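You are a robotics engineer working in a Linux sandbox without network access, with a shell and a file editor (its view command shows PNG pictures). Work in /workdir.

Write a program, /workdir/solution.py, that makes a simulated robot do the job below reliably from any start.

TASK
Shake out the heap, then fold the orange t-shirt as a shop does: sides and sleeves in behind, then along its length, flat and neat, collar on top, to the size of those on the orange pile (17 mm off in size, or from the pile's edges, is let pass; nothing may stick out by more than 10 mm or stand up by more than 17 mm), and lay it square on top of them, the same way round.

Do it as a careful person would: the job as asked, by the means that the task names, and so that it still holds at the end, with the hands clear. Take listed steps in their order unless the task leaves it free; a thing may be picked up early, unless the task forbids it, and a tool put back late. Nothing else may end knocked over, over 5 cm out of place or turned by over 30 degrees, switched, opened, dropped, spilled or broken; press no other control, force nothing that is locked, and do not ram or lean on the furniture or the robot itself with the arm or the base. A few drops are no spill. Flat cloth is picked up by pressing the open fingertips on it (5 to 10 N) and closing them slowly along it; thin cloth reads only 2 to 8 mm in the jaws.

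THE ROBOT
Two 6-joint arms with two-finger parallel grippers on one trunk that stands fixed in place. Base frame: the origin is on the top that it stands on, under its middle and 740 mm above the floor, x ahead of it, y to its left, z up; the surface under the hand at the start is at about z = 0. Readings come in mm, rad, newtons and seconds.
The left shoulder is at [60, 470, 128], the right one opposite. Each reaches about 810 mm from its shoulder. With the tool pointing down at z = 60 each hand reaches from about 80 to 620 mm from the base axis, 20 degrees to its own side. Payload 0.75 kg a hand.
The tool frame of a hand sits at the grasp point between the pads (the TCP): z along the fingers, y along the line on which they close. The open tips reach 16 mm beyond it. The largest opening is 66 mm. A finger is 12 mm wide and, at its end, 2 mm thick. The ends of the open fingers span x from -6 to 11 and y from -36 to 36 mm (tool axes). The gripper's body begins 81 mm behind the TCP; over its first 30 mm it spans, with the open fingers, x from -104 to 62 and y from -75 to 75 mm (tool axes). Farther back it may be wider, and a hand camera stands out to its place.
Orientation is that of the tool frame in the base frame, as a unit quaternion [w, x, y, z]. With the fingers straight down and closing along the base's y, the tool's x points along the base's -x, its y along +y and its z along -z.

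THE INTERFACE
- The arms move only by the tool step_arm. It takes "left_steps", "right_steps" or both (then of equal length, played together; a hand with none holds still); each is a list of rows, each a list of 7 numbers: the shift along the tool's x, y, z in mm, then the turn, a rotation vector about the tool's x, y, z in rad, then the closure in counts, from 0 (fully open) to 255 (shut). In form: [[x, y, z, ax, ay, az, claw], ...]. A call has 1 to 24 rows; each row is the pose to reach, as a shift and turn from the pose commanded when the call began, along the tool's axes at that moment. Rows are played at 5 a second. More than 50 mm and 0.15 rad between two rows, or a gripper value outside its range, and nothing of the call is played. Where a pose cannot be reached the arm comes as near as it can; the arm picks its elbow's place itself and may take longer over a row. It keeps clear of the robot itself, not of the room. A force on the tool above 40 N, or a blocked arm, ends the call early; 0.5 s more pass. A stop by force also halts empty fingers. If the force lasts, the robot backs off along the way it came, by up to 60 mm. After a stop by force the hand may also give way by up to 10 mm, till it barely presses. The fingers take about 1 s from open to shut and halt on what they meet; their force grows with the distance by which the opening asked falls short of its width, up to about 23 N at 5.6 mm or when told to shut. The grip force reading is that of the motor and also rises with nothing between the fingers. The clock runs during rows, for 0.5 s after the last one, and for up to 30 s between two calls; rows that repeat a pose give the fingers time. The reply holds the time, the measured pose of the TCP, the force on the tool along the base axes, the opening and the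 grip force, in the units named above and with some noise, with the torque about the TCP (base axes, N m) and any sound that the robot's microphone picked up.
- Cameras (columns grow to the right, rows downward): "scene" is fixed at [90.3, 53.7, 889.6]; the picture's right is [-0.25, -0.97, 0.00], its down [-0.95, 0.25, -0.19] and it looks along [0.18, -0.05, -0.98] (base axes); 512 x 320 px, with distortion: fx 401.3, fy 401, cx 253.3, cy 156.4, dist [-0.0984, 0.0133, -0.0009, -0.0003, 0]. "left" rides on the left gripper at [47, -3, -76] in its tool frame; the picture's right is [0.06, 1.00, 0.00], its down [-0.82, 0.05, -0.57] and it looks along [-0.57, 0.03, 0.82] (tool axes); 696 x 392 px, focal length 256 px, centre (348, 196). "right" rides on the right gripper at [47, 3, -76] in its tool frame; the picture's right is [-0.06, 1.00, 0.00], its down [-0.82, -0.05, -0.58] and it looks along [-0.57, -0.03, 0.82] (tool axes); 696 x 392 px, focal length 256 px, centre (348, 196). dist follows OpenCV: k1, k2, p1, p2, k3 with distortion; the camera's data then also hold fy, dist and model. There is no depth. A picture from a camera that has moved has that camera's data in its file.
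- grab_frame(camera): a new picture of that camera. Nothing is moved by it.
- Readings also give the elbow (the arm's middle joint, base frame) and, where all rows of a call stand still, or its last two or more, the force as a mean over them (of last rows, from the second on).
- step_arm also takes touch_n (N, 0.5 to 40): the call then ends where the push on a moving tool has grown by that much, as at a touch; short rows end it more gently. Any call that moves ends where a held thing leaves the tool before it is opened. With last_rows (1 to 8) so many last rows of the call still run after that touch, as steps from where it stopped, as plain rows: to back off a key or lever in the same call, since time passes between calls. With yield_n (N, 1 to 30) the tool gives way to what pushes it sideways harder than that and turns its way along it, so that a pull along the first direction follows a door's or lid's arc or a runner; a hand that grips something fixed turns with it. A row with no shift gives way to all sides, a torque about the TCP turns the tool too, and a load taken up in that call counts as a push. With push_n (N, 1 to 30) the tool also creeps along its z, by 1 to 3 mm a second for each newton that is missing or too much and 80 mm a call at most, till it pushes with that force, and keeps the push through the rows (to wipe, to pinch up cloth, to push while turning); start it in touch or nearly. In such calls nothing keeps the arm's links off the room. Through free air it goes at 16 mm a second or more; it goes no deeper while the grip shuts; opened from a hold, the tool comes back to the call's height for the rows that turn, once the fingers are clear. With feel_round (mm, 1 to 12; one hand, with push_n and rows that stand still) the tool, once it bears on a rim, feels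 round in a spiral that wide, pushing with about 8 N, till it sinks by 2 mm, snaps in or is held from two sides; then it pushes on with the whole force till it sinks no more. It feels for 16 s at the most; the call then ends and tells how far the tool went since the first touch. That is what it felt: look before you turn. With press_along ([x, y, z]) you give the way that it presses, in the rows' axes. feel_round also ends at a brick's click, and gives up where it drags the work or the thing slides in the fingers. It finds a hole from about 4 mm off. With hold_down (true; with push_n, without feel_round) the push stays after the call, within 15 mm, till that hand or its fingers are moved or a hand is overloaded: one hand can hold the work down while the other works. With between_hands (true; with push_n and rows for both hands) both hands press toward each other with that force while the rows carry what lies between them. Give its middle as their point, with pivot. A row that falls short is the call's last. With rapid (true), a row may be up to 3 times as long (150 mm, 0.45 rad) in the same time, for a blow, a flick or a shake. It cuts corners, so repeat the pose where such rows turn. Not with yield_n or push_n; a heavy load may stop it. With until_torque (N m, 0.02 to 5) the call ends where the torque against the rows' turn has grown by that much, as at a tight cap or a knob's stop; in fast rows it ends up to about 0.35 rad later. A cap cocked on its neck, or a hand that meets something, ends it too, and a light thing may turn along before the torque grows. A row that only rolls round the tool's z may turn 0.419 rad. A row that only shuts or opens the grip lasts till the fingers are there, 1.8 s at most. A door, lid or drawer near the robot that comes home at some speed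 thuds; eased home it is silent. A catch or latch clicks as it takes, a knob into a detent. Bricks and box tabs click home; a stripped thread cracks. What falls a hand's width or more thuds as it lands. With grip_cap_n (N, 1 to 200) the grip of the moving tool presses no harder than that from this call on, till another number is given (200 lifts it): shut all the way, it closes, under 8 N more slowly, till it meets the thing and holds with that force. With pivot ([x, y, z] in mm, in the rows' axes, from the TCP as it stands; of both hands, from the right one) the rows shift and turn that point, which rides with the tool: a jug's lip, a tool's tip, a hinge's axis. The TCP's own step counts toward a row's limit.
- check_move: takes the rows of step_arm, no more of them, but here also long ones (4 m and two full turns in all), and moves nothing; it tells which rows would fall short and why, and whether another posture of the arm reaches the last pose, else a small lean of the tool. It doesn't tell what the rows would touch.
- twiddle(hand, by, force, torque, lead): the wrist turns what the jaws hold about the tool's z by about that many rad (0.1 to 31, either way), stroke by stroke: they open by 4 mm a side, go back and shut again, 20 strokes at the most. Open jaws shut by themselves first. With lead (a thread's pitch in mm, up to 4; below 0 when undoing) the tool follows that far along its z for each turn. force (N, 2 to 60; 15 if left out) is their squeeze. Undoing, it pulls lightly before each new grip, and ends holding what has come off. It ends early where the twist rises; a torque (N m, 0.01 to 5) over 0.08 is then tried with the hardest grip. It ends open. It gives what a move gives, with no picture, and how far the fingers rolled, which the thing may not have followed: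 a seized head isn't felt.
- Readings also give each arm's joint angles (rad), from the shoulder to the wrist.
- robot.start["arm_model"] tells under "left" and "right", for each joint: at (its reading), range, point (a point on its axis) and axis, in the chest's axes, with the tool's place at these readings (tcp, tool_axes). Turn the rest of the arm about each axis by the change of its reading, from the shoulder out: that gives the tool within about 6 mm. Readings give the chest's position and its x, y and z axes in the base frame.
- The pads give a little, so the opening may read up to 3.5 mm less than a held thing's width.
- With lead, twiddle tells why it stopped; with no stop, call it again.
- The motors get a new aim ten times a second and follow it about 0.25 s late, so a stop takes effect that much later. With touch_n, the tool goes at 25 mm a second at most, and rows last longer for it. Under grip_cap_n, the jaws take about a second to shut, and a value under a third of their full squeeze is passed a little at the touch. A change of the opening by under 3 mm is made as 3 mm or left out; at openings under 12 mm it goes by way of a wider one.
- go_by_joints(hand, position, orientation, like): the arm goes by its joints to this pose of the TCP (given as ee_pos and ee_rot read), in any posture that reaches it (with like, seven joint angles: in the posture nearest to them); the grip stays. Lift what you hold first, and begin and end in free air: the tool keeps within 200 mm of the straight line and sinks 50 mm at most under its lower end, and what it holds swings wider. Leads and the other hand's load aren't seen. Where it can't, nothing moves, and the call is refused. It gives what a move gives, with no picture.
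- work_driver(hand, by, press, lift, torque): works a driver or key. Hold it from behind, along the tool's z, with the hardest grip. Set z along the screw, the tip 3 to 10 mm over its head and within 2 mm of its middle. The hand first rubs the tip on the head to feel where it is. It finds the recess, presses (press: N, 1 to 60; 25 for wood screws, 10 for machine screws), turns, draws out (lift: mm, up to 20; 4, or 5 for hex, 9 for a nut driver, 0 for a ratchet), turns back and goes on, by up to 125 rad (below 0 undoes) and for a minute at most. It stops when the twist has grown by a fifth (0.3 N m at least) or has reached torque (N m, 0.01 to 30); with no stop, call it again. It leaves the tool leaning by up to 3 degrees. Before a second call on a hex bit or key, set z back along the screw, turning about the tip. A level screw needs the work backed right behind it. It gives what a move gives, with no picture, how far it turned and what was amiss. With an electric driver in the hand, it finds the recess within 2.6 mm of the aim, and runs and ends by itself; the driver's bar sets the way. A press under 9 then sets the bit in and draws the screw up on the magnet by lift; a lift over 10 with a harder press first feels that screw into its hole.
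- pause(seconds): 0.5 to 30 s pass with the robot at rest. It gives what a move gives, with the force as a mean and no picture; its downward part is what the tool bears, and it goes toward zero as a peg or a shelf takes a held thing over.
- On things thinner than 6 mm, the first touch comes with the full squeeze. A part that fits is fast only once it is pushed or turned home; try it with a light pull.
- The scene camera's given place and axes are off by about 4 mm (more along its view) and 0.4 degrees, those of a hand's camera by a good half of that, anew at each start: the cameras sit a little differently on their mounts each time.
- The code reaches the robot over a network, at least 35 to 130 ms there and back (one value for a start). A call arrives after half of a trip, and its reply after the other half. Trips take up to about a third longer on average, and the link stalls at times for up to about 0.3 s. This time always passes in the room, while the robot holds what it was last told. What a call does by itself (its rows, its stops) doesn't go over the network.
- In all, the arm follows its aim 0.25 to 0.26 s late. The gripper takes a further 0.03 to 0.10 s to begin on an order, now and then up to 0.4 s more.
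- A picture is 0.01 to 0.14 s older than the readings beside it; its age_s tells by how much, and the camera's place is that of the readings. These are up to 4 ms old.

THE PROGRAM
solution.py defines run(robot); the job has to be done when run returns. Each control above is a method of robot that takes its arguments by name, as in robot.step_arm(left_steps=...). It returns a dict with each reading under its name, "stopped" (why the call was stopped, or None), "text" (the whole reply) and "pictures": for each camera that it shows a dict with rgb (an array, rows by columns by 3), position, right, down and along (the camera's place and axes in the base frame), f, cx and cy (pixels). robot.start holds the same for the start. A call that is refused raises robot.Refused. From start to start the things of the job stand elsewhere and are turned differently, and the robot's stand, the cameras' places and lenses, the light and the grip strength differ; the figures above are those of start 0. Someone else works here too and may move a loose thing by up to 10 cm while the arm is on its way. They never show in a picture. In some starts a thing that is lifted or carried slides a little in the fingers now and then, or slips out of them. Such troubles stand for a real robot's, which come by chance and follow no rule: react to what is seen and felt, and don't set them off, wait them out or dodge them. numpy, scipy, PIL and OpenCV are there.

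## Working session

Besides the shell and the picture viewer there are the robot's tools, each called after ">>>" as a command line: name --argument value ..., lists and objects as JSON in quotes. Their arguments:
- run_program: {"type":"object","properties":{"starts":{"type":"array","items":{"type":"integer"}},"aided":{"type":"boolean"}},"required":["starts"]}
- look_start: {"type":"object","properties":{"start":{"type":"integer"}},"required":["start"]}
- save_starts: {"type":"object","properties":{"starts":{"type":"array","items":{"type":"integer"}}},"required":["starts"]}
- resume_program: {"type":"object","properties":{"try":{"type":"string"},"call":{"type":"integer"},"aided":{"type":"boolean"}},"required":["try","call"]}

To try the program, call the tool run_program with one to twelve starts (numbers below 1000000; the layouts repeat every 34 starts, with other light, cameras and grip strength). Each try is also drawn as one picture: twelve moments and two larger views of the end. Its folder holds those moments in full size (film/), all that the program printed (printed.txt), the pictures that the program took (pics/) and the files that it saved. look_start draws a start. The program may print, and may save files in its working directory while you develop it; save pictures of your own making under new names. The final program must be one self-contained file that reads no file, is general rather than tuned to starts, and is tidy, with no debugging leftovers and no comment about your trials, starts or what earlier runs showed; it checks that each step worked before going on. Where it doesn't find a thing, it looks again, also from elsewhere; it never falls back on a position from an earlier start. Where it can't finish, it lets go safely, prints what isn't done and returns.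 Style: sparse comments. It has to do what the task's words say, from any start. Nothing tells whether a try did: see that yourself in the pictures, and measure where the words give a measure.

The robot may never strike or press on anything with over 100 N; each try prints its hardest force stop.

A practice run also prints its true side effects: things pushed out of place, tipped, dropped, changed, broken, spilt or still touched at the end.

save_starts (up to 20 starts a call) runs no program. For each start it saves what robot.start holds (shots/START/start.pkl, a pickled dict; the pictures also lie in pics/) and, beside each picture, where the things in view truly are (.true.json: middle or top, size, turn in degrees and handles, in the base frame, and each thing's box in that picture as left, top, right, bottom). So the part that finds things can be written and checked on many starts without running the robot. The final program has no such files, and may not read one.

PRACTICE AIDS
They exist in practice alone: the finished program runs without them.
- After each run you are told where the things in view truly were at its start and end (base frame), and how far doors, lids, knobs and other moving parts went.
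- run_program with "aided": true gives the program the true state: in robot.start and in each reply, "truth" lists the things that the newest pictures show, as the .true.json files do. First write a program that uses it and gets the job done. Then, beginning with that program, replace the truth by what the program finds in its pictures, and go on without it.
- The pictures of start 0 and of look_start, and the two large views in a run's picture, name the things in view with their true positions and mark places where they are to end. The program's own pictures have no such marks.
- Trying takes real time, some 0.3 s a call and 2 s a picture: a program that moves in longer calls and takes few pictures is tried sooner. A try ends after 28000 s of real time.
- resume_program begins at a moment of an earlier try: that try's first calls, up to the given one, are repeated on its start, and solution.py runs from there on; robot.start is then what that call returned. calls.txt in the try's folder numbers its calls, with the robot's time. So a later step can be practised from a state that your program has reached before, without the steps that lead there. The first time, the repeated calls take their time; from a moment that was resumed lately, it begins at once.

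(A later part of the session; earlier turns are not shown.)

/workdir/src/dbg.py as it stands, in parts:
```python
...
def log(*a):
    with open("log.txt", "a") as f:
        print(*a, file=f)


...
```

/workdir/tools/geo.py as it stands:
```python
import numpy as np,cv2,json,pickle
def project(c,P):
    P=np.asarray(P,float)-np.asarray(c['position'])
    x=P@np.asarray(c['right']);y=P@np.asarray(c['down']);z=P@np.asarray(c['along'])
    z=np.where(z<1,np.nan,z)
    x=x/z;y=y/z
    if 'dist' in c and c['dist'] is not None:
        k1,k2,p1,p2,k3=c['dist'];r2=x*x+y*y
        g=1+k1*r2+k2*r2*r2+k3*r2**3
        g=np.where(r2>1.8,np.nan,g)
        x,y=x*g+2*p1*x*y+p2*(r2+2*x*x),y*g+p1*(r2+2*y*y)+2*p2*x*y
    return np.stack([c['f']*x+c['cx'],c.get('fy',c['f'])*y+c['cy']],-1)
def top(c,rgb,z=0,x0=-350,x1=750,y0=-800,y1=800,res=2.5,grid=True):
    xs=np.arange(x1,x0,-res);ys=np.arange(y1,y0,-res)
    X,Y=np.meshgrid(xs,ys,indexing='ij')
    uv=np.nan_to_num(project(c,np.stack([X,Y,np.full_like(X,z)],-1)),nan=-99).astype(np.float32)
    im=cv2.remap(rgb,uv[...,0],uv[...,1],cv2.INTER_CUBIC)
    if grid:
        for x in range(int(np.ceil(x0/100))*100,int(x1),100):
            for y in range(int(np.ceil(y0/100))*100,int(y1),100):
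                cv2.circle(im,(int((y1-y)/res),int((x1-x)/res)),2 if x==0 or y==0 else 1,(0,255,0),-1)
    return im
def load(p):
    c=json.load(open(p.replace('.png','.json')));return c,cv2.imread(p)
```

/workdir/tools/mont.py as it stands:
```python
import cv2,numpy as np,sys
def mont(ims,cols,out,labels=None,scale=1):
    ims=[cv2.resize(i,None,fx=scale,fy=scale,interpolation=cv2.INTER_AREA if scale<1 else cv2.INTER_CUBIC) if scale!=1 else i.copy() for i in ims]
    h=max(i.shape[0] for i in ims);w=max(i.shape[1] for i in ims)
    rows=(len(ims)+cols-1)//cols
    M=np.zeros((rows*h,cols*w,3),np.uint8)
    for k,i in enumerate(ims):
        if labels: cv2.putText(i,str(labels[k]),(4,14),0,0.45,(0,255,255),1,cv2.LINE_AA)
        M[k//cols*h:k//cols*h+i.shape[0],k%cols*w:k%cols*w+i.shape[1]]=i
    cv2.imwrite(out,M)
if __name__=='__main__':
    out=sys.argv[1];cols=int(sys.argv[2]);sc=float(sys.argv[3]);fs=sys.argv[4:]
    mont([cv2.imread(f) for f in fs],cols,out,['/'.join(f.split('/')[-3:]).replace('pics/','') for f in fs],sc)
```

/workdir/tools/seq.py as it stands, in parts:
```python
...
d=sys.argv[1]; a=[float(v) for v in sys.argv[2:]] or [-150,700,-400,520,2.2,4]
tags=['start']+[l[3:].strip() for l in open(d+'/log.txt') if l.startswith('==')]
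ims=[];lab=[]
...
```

View /workdir/view/a.png

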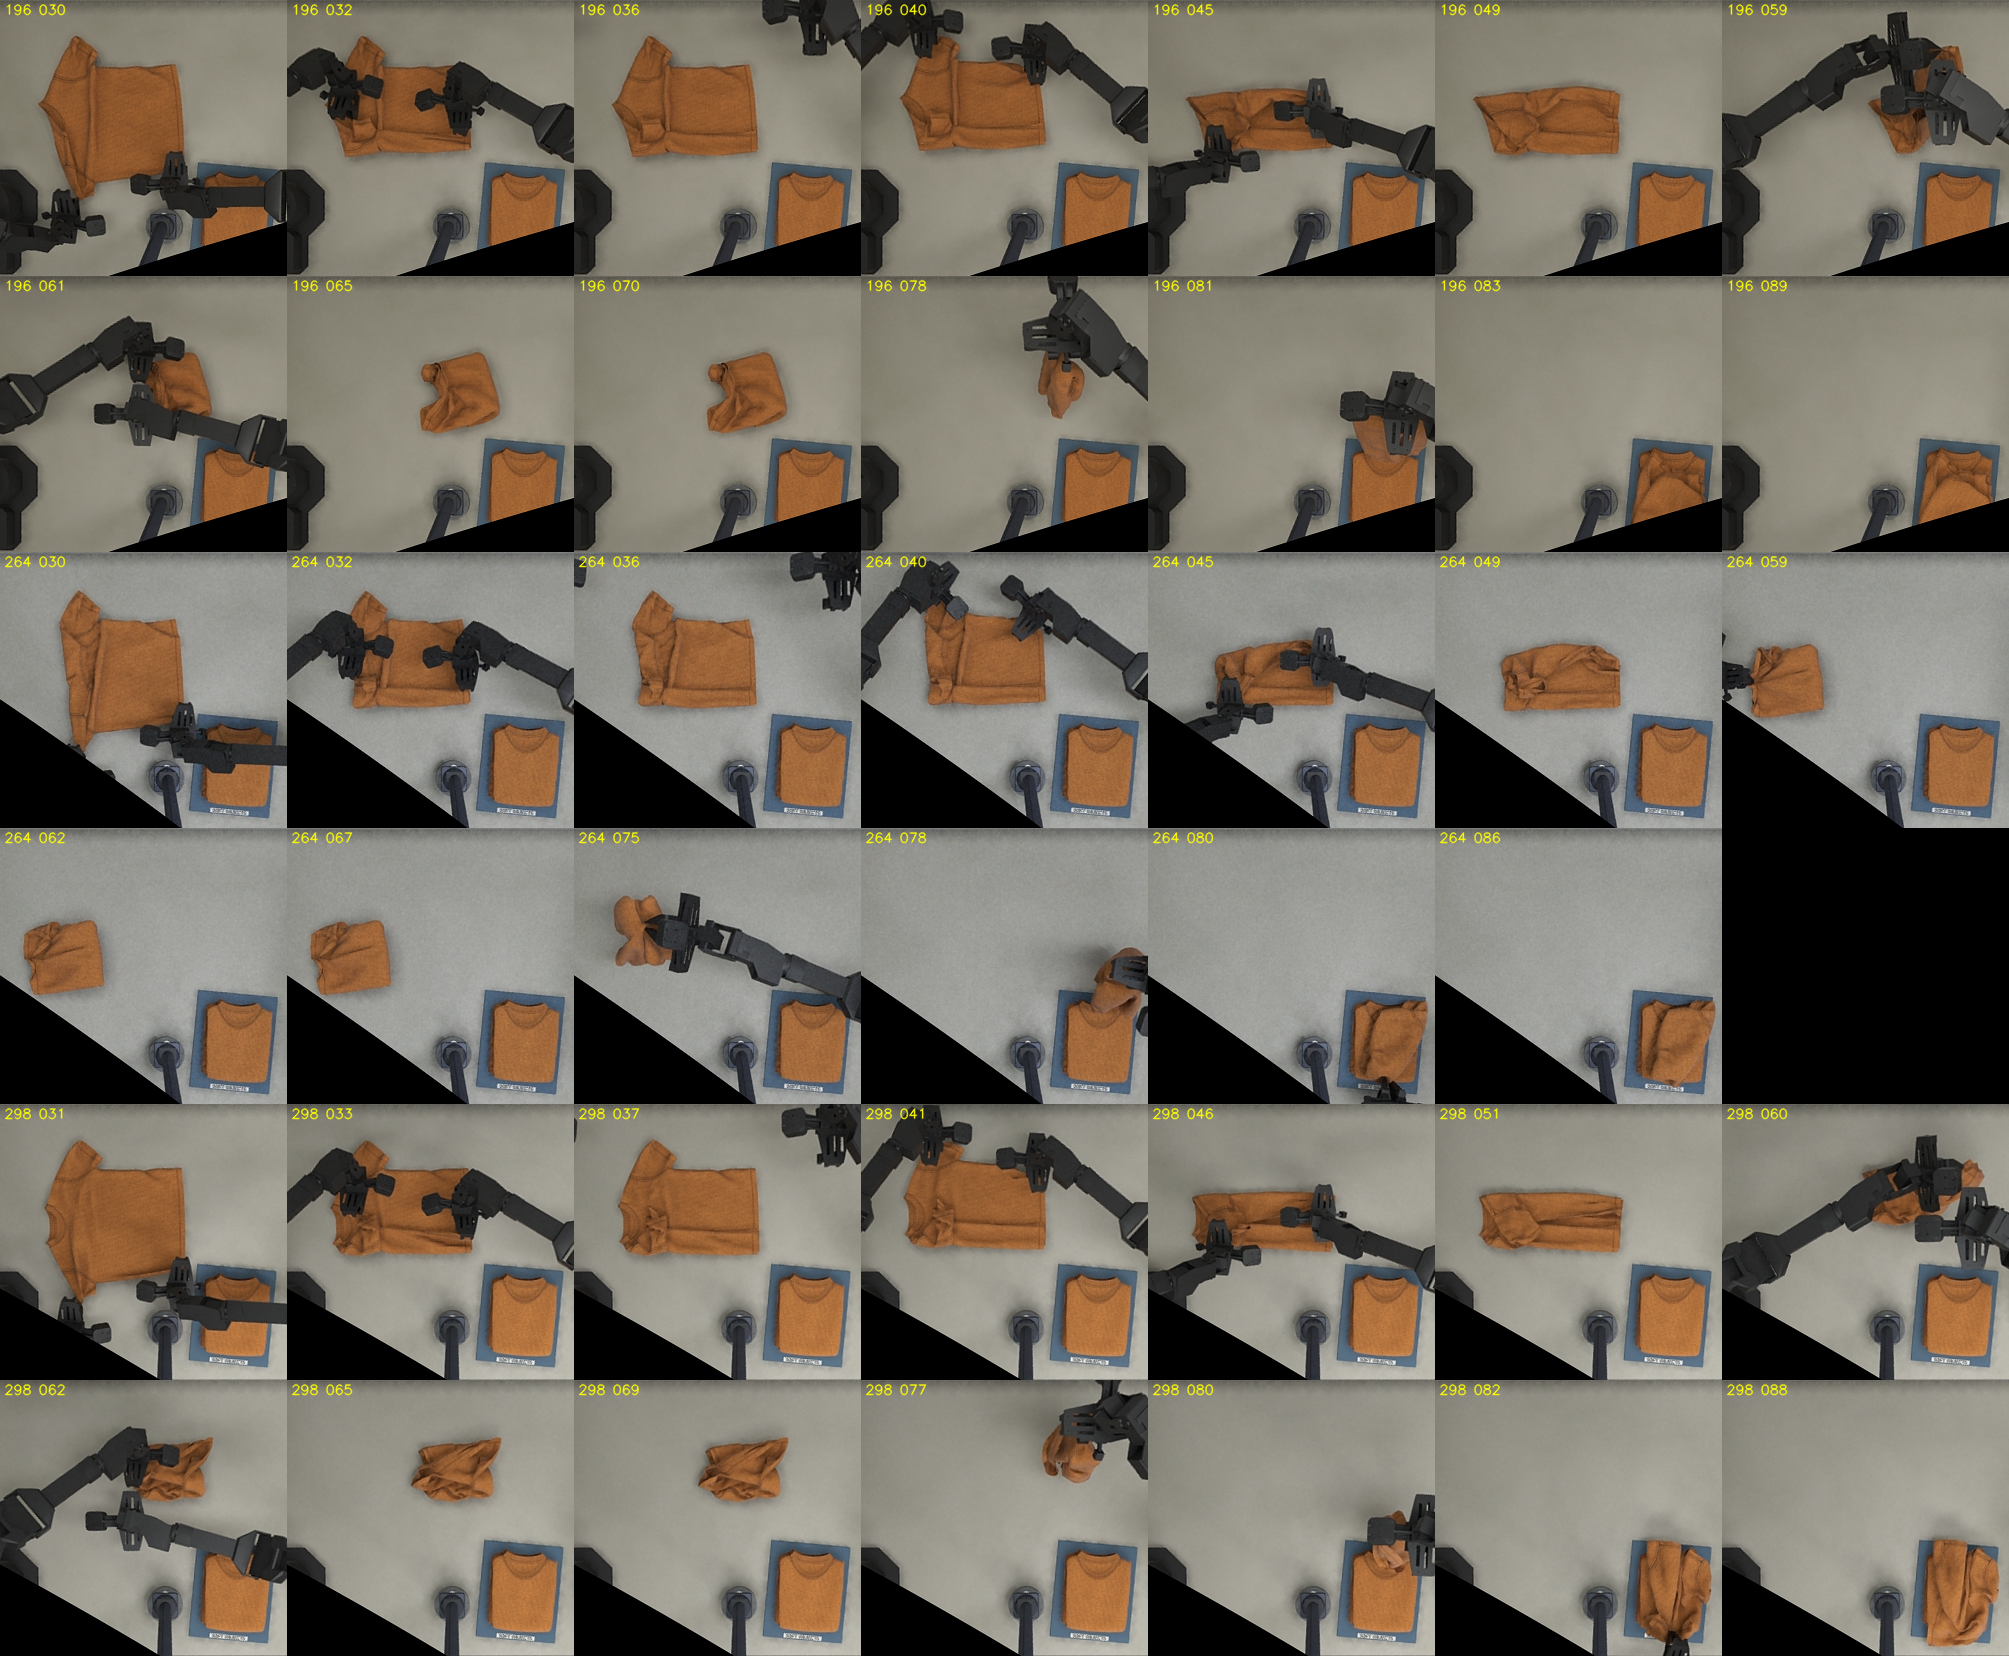

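View /workdir/view/b.png

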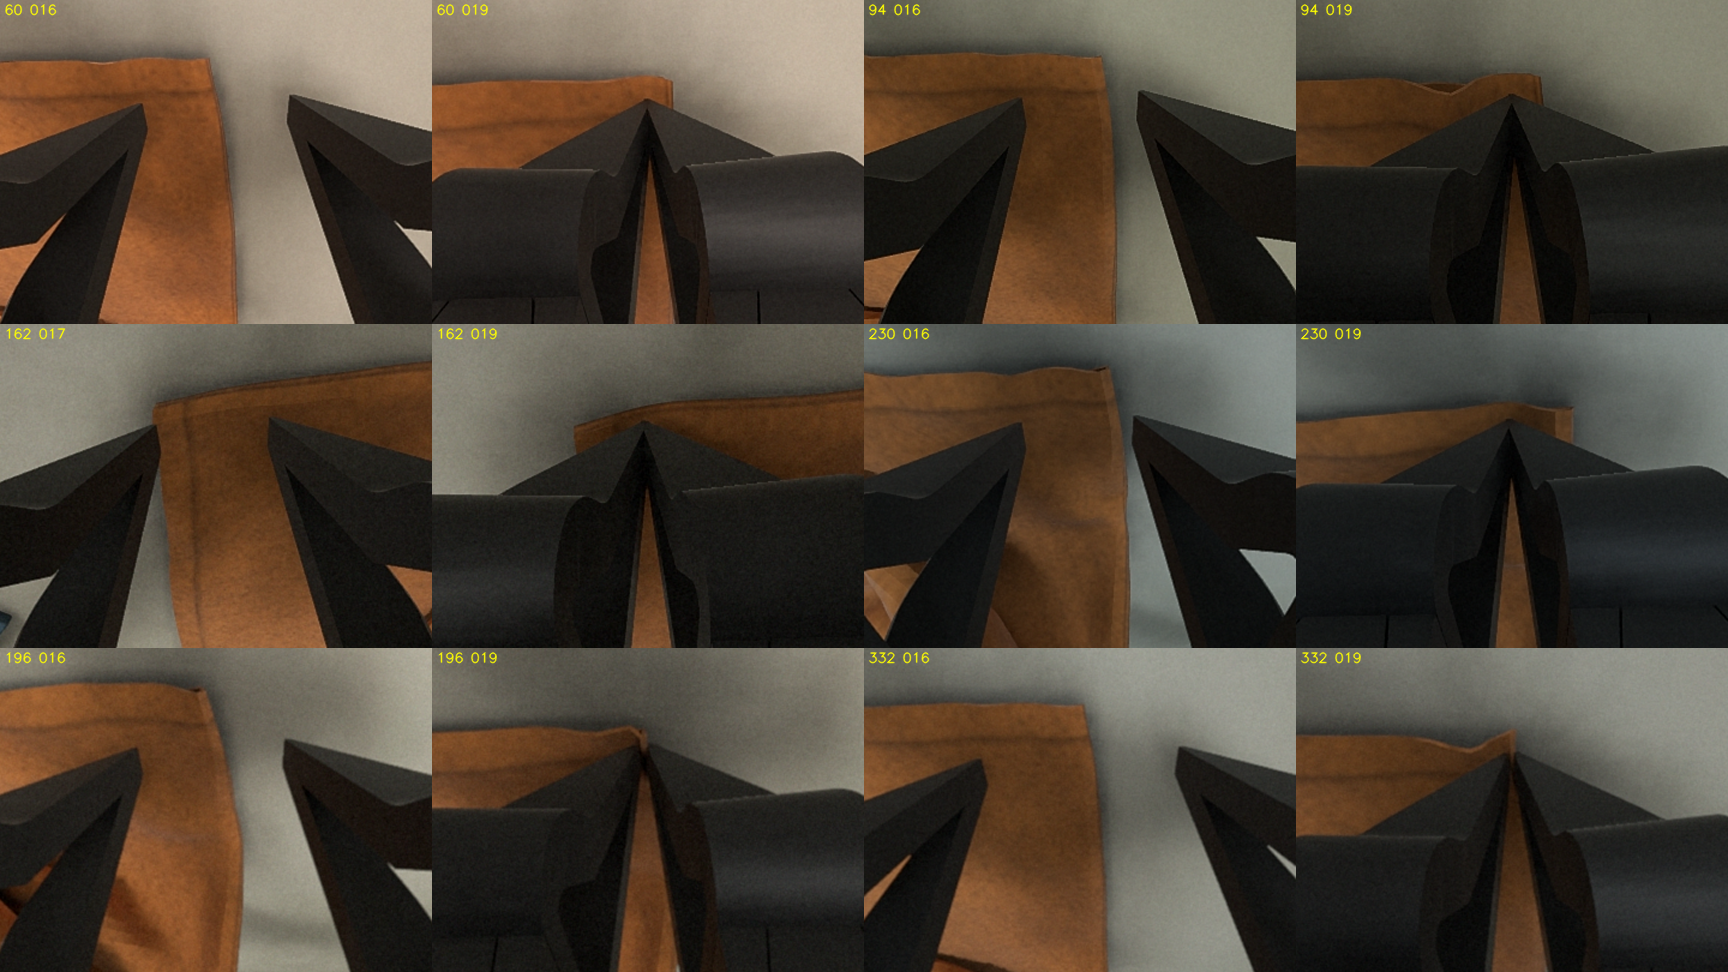

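```bash
cd /workdir; cat > tools/brief.py <<'E'
import sys,re,numpy as np
# brief.py run: state at each tag
last=None;prev=None
for l in open(sys.argv[1]+'/log.txt'):
    if 'truth' in l: last=l.strip()[6:]
    elif l.startswith('[t'): prev=re.sub(r'\{.*\}','P',l.strip()); 
    elif l.startswith('=='):
        K=np.array(eval(last.split(' ')[0]),float)
        d=lambda a,b:round(np.linalg.norm(a-b))
        print(l.strip()[3:].ljust(14),last,'| hem',d(K[0],K[1]),'len',d((K[0]+K[1])/2,K[4]),'SS',d(K[2],K[3]),'HS',d(K[1],K[2]),d(K[0],K[3]))
        if len(sys.argv)>2: print('      ',prev)
    else: print('   ',l.strip()[:170])
E
for s in 298 332; do python3 tools/brief.py runs/011_start$s 1; done; cat > /tmp/m.py <<'E'
import sys,glob; sys.path.insert(0,'tools')
from geo import *; from mont import mont
ims=[];lab=[]
for s in (332,298,264,196):
    print(s,[f.split('/')[-1] for f in sorted(glob.glob(f'runs/011_start{s}/pics/*_[lr]*.png'))])
E
python3 /tmp/m.py
```

```text
    298 (210, 'strw', (310, 85), 'xz', 0, 'strw', 'L2', 'vert')
    ! stopped in row 7 (right hand): the held thing left the tool; the commanded pose is now the measured one
hung by cuffs  [[258,117,127],[342,-157,170],[369,-203,431],[223,230,410],[314,13,334]] open 0.17 top 450.0 | hem 290 len 189 SS 457 HS 266 307
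       [t=13.9 r=260] 5r P | l [217,244,423] e[-3,7,2] op 2.4 F[-3,1,-7] | r [380,-206,422] e[-5,-6,14] op 6.1 F[-9,-2,-10]
hem down       [[244,91,2],[393,-170,3],[475,-196,230],[321,233,211],[414,18,132]] open 0.34 top 250.0 | hem 301 len 171 SS 456 HS 243 264
       [t=17.0 r=349] 12r  | l [317,248,223] e[-5,0,5] op 2.4 F[-2,0,0] | r [481,-201,223] e[-3,-4,16] op 6.1 F[-10,-3,-5]
S1 dropped     [[195,120,2],[394,-109,13],[469,-93,1],[322,234,209],[392,124,9]] open 0.38 top 221.0 | hem 304 len 153 SS 414 HS 78 268
       [t=20.4 r=424] 9r  | r [380,-250,256] e[4,0,7] op 65.9 F[6,4,2]
hung by side   [[392,-60,454],[373,-43,163],[434,216,72],[406,257,525],[386,298,293]] open 0.16 top 540.0 | hem 292 len 350 SS 456 HS 281 325
       [t=39.6 r=801] 14r P | l [392,275,535] e[-3,0,4] op 2.2 F[-6,1,-13] | r [394,-57,449] e[-8,-6,21] op 1.7 F[-6,-6,-10]
laid by side   [[168,-56,33],[462,-47,2],[535,255,3],[86,245,15],[295,335,2]] open 0.88 top 42.0 | hem 296 len 387 SS 449 HS 311 312
       [t=46.6 r=894] 3r  | l [67,250,28] e[3,0,5] op 2.2 F[0,1,3] | r [169,-45,28] e[2,4,26] op 1.7 F[0,2,2]
    hem width 294.1377228442486 axis [-0.03059791  0.99953177]
flap over      [[254,-51,34],[460,-46,2],[534,255,2],[318,256,7],[295,337,2]] open 0.69 top 46.0 | hem 209 len 391 SS 216 HS 310 315
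       [t=49.8 r=960] 12r  | l [337,258,26] e[-3,1,5] op 2.2 F[-6,5,0] | r [273,-42,26] e[-1,3,22] op 1.4 F[-5,-8,0]
flap done      [[276,-52,11],[460,-46,2],[535,255,1],[321,252,13],[301,336,2]] open 0.69 top 47.0 | hem 184 len 391 SS 214 HS 310 307
       [t=53.8 r=1027] 6r  | l [450,450,216] e[-1,-2,-11] op 65.6 F[1,1,-2] | r [450,-200,216] e[0,5,4] op 66.0 F[11,7,5]
pinched side   [[293,-52,11],[458,-42,6],[522,252,2],[344,255,17],[323,341,2]] open 0.68 top 46.0 | hem 165 len 392 SS 179 HS 301 311
       [t=72.5 r=1288] 11r P | l [519,257,20] e[0,-4,-2] op 4.7 F[-2,0,9] | r [448,-32,18] e[0,10,-4] op 2.4 F[-1,-2,8]
flap over      [[285,-54,11],[364,-52,22],[272,242,28],[339,250,15],[322,341,2]] open 0.43 top 52.0 | hem 80 len 394 SS 69 HS 308 309
       [t=77.0 r=1350] 11r  | l [265,249,26] e[3,-1,16] op 3.0 F[2,-1,3] | r [358,-33,26] e[-1,3,-3] op 2.4 F[5,8,-2]
flap done      [[285,-54,11],[327,-60,21],[243,233,38],[340,251,14],[322,340,2]] open 0.43 top 46.0 | hem 44 len 398 SS 102 HS 305 310
       [t=86.2 r=1423] 11r  | l [300,600,260] e[-1,-2,6] op 65.9 F[-5,-3,-4] | r [300,-480,260] e[-5,7,-1] op 66.0 F[-2,0,-4]
    missed hem
dragged        [[408,-247,45],[389,-208,231],[311,-49,36],[410,-30,18],[391,59,2]] open 0.26 top 270.0 | hem 191 len 317 SS 102 HS 263 219
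       [t=100.1 r=1569] 8r  | l [383,-146,297] e[1,-5,-19] op 1.4 F[1,-2,-4] | r [246,-164,306] e[-3,3,0] op 0.0 F[0,0,-4]
hem over       [[463,-130,40],[356,80,53],[313,-25,36],[409,-4,11],[387,82,2]] open 0.22 top 71.0 | hem 236 len 118 SS 101 HS 115 140
       [t=103.7 r=1669] 14r  | l [383,84,38] e[-3,-1,5] op 1.3 F[9,-10,-1] | r [239,79,38] e[1,1,11] op 0.0 F[-3,-12,0]
folded         [[462,-136,30],[335,115,17],[313,-26,36],[409,-4,12],[387,83,2]] open 0.24 top 70.0 | hem 282 len 97 SS 101 HS 144 143
       [t=109.2 r=1759] 14r  | l [300,600,260] e[-2,-3,14] op 64.0 F[-5,-3,-5] | r [300,-480,260] e[-5,2,2] op 64.6 F[-4,-1,-4]
    stack 240.7844524545058 159.9161601550012
    pile [  36. -200.] [ 0.99756405 -0.06975647]
stack hung     [[402,-168,301],[344,-59,123],[397,-81,76],[366,-103,146],[351,-118,108]] open 0.1 top 361.0 | hem 217 len 106 SS 80 HS 74 172
       [t=129.7 r=2302] 6r  | r [387,-115,316] e[1,-2,16] op 4.3 F[-7,-8,-9]
over pile      [[227,-189,287],[99,-241,100],[150,-182,49],[148,-231,124],[163,-242,86]] open 0.11 top 339.0 | hem 233 len 111 SS 90 HS 93 186
       [t=133.0 r=2376] 12r  | r [176,-210,301] e[0,2,8] op 4.0 F[3,6,4]
on pile        [[-27,-147,88],[64,-243,51],[145,-177,51],[58,-250,61],[126,-246,60]] open 0.27 top 115.0 | hem 137 len 119 SS 114 HS 104 136
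       [t=135.5 r=2430] 9r  | r [-66,-193,77] e[3,1,10] op 4.0 F[6,-5,0]
end            [[-115,-119,7],[63,-243,51],[145,-177,51],[57,-250,62],[126,-247,58]] open 0.31 top 107.0 | hem 221 len 168 SS 115 HS 105 223
       [t=143.5 r=2486] 10r  | l [300,600,260] e[0,1,16] op 64.0 F[0,-1,0] | r [300,-480,260] e[-7,3,7] op 66.0 F[-6,1,-3]
    332 (110, 'strw', (310, 85), 'xz', 1, 'str', 'L1', 'roll')
hung by cuffs  [[248,107,129],[343,-167,180],[373,-197,441],[221,223,408],[325,9,330]] open 0.17 top 462.0 | hem 294 len 182 SS 448 HS 264 303
       [t=14.6 r=282] 5r P | l [217,244,423] e[-6,3,1] op 2.5 F[-2,2,-8] | r [380,-206,422] e[-2,3,26] op 5.0 F[-5,-1,-6]
hem down       [[214,75,2],[367,-193,12],[541,-173,138],[378,255,108],[489,39,36]] open 0.53 top 160.0 | hem 309 len 223 SS 459 HS 216 266
       [t=18.0 r=370] 14r  | l [380,271,123] e[-8,0,4] op 2.5 F[-5,1,-1] | r [543,-178,123] e[-1,0,25] op 5.0 F[-12,-4,-3]
S1 dropped     [[192,72,2],[387,-168,12],[541,-106,3],[380,255,106],[490,83,2]] open 0.59 top 120.0 | hem 309 len 240 SS 408 HS 166 282
       [t=21.3 r=433] 9r  | r [380,-250,256] e[4,0,12] op 65.8 F[1,0,-3]
    ! right hand out of reach, approached as far as the arm can: row 2 (row 2: the arm is stretched; short by 7.0 mm and 0.0 rad)
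hung by side   [[440,-52,463],[452,-63,174],[518,207,66],[455,251,517],[499,286,279]] open 0.17 top 529.0 | hem 289 len 350 SS 457 HS 298 308
       [t=36.2 r=722] 14r P | l [392,275,535] e[45,-2,-5] op 2.3 F[-8,1,-13] | r [394,-57,449] e[41,3,4] op 1.6 F[-2,-2,-1]
laid by side   [[174,-52,17],[449,-30,2],[530,276,5],[82,240,14],[296,344,3]] open 0.85 top 32.0 | hem 276 len 385 SS 450 HS 317 306
       [t=43.2 r=826] 3r  | l [67,250,28] e[1,1,7] op 2.3 F[1,0,3] | r [169,-45,28] e[7,6,9] op 1.6 F[0,1,3]
flat           [[150,-56,2],[449,-30,2],[530,276,5],[79,244,11],[296,344,2]] open 0.86 top 32.0 | hem 300 len 387 SS 452 HS 317 308
       [t=52.4 r=895] 11r  | l [300,600,260] e[-4,-3,1] op 66.0 F[-4,-3,-5] | r [300,-480,260] e[-2,3,0] op 63.5 F[-5,0,-4]
    hem width 300.1283058959951 axis [-0.08662962  0.99624059]
pinched side   [[153,-52,2],[448,-29,6],[515,285,8],[91,242,13],[275,349,4]] open 0.86 top 28.0 | hem 296 len 390 SS 426 HS 321 301
       [t=66.9 r=1083] 11r P | l [91,245,25] e[2,-3,-3] op 6.0 F[2,-1,11] | r [157,-41,22] e[8,6,-9] op 3.2 F[0,-2,9]
flap over      [[250,-49,32],[448,-29,5],[514,285,9],[270,267,24],[277,352,2]] open 0.68 top 43.0 | hem 201 len 398 SS 245 HS 321 317
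       [t=70.0 r=1145] 8r  | l [280,261,26] e[-6,1,7] op 5.1 F[-5,4,2] | r [260,-32,26] e[4,1,13] op 3.0 F[-6,-9,0]
flap done      [[283,-42,17],[448,-29,4],[514,286,7],[284,266,24],[283,350,7]] open 0.68 top 37.0 | hem 166 len 394 SS 231 HS 322 308
       [t=73.9 r=1182] 6r  | l [450,450,216] e[-4,-2,-7] op 65.7 F[-1,-1,-3] | r [450,-200,216] e[5,1,-3] op 65.5 F[5,4,1]
pinched side   [[298,-42,17],[448,-23,9],[504,282,1],[295,270,26],[290,356,2]] open 0.68 top 38.0 | hem 151 len 397 SS 211 HS 310 312
       [t=85.6 r=1332] 11r P | l [502,285,21] e[1,-1,-3] op 2.6 F[3,-2,9] | r [439,-19,18] e[8,9,-4] op 1.8 F[-2,-2,8]
flap over      [[296,-43,16],[340,-36,20],[224,253,31],[287,270,25],[290,356,2]] open 0.46 top 51.0 | hem 45 len 397 SS 66 HS 312 313
       [t=89.8 r=1385] 13r  | l [219,260,26] e[1,-1,21] op 2.5 F[0,-1,3] | r [337,-25,26] e[7,3,-3] op 1.8 F[3,8,-2]
flap done      [[289,-43,16],[332,-39,20],[230,251,29],[291,271,24],[290,356,2]] open 0.46 top 47.0 | hem 43 len 398 SS 64 HS 308 314
       [t=94.6 r=1413] 11r  | l [300,600,260] e[-4,-2,11] op 65.9 F[-4,-3,-5] | r [300,-480,260] e[-2,2,2] op 65.7 F[-4,0,-4]
hem over       [[249,385,57],[216,268,55],[235,249,17],[294,265,16],[288,355,2]] open 0.22 top 75.0 | hem 122 len 83 SS 61 HS 47 135
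       [t=114.3 r=1774] 20r  | l [263,379,36] e[0,0,23] op 3.2 F[0,0,5]
folded         [[240,393,33],[217,267,48],[234,248,17],[294,264,15],[288,355,2]] open 0.23 top 74.0 | hem 129 len 75 SS 62 HS 40 141
       [t=118.1 r=1852] 7r  | l [300,600,260] e[-5,-3,13] op 66.0 F[-4,-4,-4] | r [300,-480,260] e[-1,0,4] op 65.7 F[-2,1,0]
    stack 216.18290708833877 171.09875208704972
    pile [  36. -200.] [ 0.99756405 -0.06975647]
stack hung     [[292,263,97],[245,239,201],[268,198,225],[319,217,227],[350,186,119]] open 0.13 top 341.0 | hem 117 len 108 SS 54 HS 53 141
       [t=134.3 r=2090] 7r  | r [285,181,307] e[3,7,-7] op 4.8 F[1,0,-4]
over pile      [[126,-247,90],[148,-268,203],[188,-244,226],[169,-192,213],[204,-179,110]] open 0.11 top 334.0 | hem 117 len 109 SS 57 HS 52 141
       [t=137.8 r=2212] 14r  | r [176,-210,301] e[4,4,17] op 4.6 F[4,6,4]
on pile        [[72,-239,55],[-12,-273,51],[9,-241,84],[31,-182,81],[126,-176,59]] open 0.23 top 113.0 | hem 91 len 125 SS 63 HS 51 75
       [t=140.3 r=2276] 9r  | r [-66,-193,77] e[11,4,17] op 4.6 F[4,-5,0]
end            [[72,-239,54],[-12,-273,51],[10,-241,83],[32,-183,81],[127,-176,59]] open 0.24 top 112.0 | hem 91 len 126 SS 62 HS 50 74
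       [t=148.0 r=2322] 10r  | l [300,600,260] e[-4,-1,17] op 66.0 F[-2,-1,-1] | r [300,-480,260] e[-1,2,17] op 66.0 F[-6,0,-4]
332 ['000_left.png', '000_right.png', '013_right.png', '016_right.png', '019_right.png', '025_left.png', '026_right.png', '036_left.png', '042_left.png', '043_right.png', '047_right.png', '055_left.png', '056_right.png', '060_right.png', '065_left.png', '070_left.png', '078_left.png', '082_right.png', '085_right.png', '089_left.png', '096_right.png']
298 ['000_left.png', '000_right.png', '014_right.png', '017_right.png', '020_right.png', '026_left.png', '027_right.png', '034_right.png', '042_left.png', '043_right.png', '047_right.png', '053_left.png', '067_left.png', '071_right.png', '074_right.png', '078_left.png', '085_right.png']
264 ['000_left.png', '000_right.png', '013_right.png', '016_right.png', '019_right.png', '025_left.png', '026_right.png', '033_right.png', '041_left.png', '042_right.png', '046_right.png', '051_left.png', '055_left.png', '064_left.png', '069_right.png', '072_right.png', '076_left.png', '084_right.png']
196 ['000_left.png', '000_right.png', '013_right.png', '016_right.png', '019_right.png', '025_left.png', '026_right.png', '033_right.png', '041_left.png', '042_right.png', '046_right.png', '051_left.png', '067_left.png', '072_right.png', '075_right.png', '079_left.png', '086_right.png']
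```

```bash
cd /workdir; P=runs/011_start332/pics; Q=runs/011_start298/pics; R=runs/011_start264/pics; python3 tools/mont.py view/a.png 3 0.95 $P/025_left.png $P/026_right.png $P/036_left.png $P/065_left.png $P/078_left.png $P/082_right.png $P/085_right.png $P/089_left.png $P/096_right.png $Q/053_left.png $R/064_left.png $R/084_right.png; grep -a -v truth runs/011_start332/log.txt | sed 's/{.*}/P/' | cut -c1-170 | sed -n 20,100p
```

```text
[t=41.9 r=810] 24r  | l [135,253,102] e[-1,2,8] op 2.3 F[-1,-1,3] | r [224,-46,90] e[5,3,10] op 1.6 F[1,0,4]
[t=43.2 r=826] 3r  | l [67,250,28] e[1,1,7] op 2.3 F[1,0,3] | r [169,-45,28] e[7,6,9] op 1.6 F[0,1,3]
== laid by side
[t=49.5 r=889] 4r  | l [22,250,128] e[2,2,-4] op 34.3 F[0,-1,-5] | r [124,-45,128] e[4,0,-12] op 33.7 F[1,1,-5]
[t=52.4 r=895] 11r  | l [300,600,260] e[-4,-3,1] op 66.0 F[-4,-3,-5] | r [300,-480,260] e[-2,3,0] op 63.5 F[-5,0,-4]
== flat
[t=55.0 r=901] 10r  | l [232,204,395] e[-3,4,5] op 66.0 F[-4,5,-9]
hem width 300.1283058959951 axis [-0.08662962  0.99624059]
[t=58.5 r=915] 14r  | l [91,245,25] e[0,-1,8] op 48.3 F[1,-1,3] | r [157,-41,22] e[7,4,8] op 49.5 F[0,1,3]
[t=66.9 r=1083] 11r P | l [91,245,25] e[2,-3,-3] op 6.0 F[2,-1,11] | r [157,-41,22] e[8,6,-9] op 3.2 F[0,-2,9]
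== pinched side
[t=67.8 r=1105] 1r  | l [91,245,37] e[0,7,-3] op 5.9 F[1,1,-7] | r [157,-41,28] e[6,-3,-7] op 3.1 F[-1,1,-4]
[t=70.0 r=1145] 8r  | l [280,261,26] e[-6,1,7] op 5.1 F[-5,4,2] | r [260,-32,26] e[4,1,13] op 3.0 F[-6,-9,0]
== flap over
[t=72.0 r=1174] 4r  | l [324,265,126] e[-6,-1,-9] op 34.1 F[-2,-1,-4] | r [304,-30,126] e[3,-1,-9] op 34.0 F[0,0,-4]
[t=73.9 r=1182] 6r  | l [450,450,216] e[-4,-2,-7] op 65.7 F[-1,-1,-3] | r [450,-200,216] e[5,1,-3] op 65.5 F[5,4,1]
== flap done
[t=76.2 r=1189] 8r  | l [502,285,21] e[0,-1,9] op 47.7 F[2,0,3] | r [439,-19,18] e[8,3,20] op 47.6 F[2,1,2]
[t=85.6 r=1332] 11r P | l [502,285,21] e[1,-1,-3] op 2.6 F[3,-2,9] | r [439,-19,18] e[8,9,-4] op 1.8 F[-2,-2,8]
== pinched side
[t=86.6 r=1351] 1r  | l [502,285,33] e[-6,2,-8] op 2.5 F[-1,0,-4] | r [439,-19,29] e[4,3,-5] op 1.8 F[-2,-2,-2]
[t=89.8 r=1385] 13r  | l [219,260,26] e[1,-1,21] op 2.5 F[0,-1,3] | r [337,-25,26] e[7,3,-3] op 1.8 F[3,8,-2]
== flap over
[t=91.8 r=1409] 4r  | l [174,256,126] e[-2,3,8] op 33.5 F[0,0,-5] | r [292,-28,126] e[7,0,-7] op 33.8 F[0,0,-4]
[t=94.6 r=1413] 11r  | l [300,600,260] e[-4,-2,11] op 65.9 F[-4,-3,-5] | r [300,-480,260] e[-2,2,2] op 65.7 F[-4,0,-4]
== flap done
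[t=97.2 r=1418] 10r  | l [232,204,395] e[-2,4,11] op 65.9 F[-4,5,-9]
[t=100.3 r=1426] 12r  | l [299,-33,19] e[-1,0,17] op 50.5 F[2,-2,2]
[t=108.8 r=1588] 11r P | l [299,-33,19] e[0,0,3] op 3.6 F[2,-3,9]
[t=109.7 r=1621] 1r  | l [299,-33,38] e[-4,5,-2] op 3.2 F[-1,4,-3]
[t=114.3 r=1774] 20r  | l [263,379,36] e[0,0,23] op 3.2 F[0,0,5]
== hem over
[t=116.1 r=1840] 4r  | l [259,424,136] e[-4,-1,11] op 40.1 F[1,0,-4]
[t=118.1 r=1852] 7r  | l [300,600,260] e[-5,-3,13] op 66.0 F[-4,-4,-4] | r [300,-480,260] e[-1,0,4] op 65.7 F[-2,1,0]
== folded
[t=120.7 r=1859] 10r  | l [233,202,355] e[-5,1,17] op 66.0 F[-5,6,-7]
[t=123.4 r=1866] 10r  | l [300,600,260] e[-6,-4,18] op 66.0 F[-3,-2,-3]
stack 216.18290708833877 171.09875208704972
[t=127.7 r=1881] 18r  | r [291,179,32] e[9,4,17] op 62.7 F[2,2,3]
[t=130.8 r=1971] 12r P | r [290,191,12] e[11,7,-4] op 6.0 F[-5,-12,8]
[t=132.3 r=2029] 2r  | r [290,191,48] e[7,0,-16] op 4.8 F[2,4,-4]
pile [  36. -200.] [ 0.99756405 -0.06975647]
[t=134.3 r=2090] 7r  | r [285,181,307] e[3,7,-7] op 4.8 F[1,0,-4]
== stack hung
[t=137.8 r=2212] 14r  | r [176,-210,301] e[4,4,17] op 4.6 F[4,6,4]
== over pile
[t=140.3 r=2276] 9r  | r [-66,-193,77] e[11,4,17] op 4.6 F[4,-5,0]
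== on pile
[t=142.1 r=2310] 4r  | r [-111,-190,177] e[5,4,2] op 40.6 F[-1,0,-4]
[t=145.3 r=2316] 13r  | r [-18,-196,315] e[2,4,12] op 66.0 F[0,7,4]
[t=148.0 r=2322] 10r  | l [300,600,260] e[-4,-1,17] op 66.0 F[-2,-1,-1] | r [300,-480,260] e[-1,2,17] op 66.0 F[-6,0,-4]
== end
```

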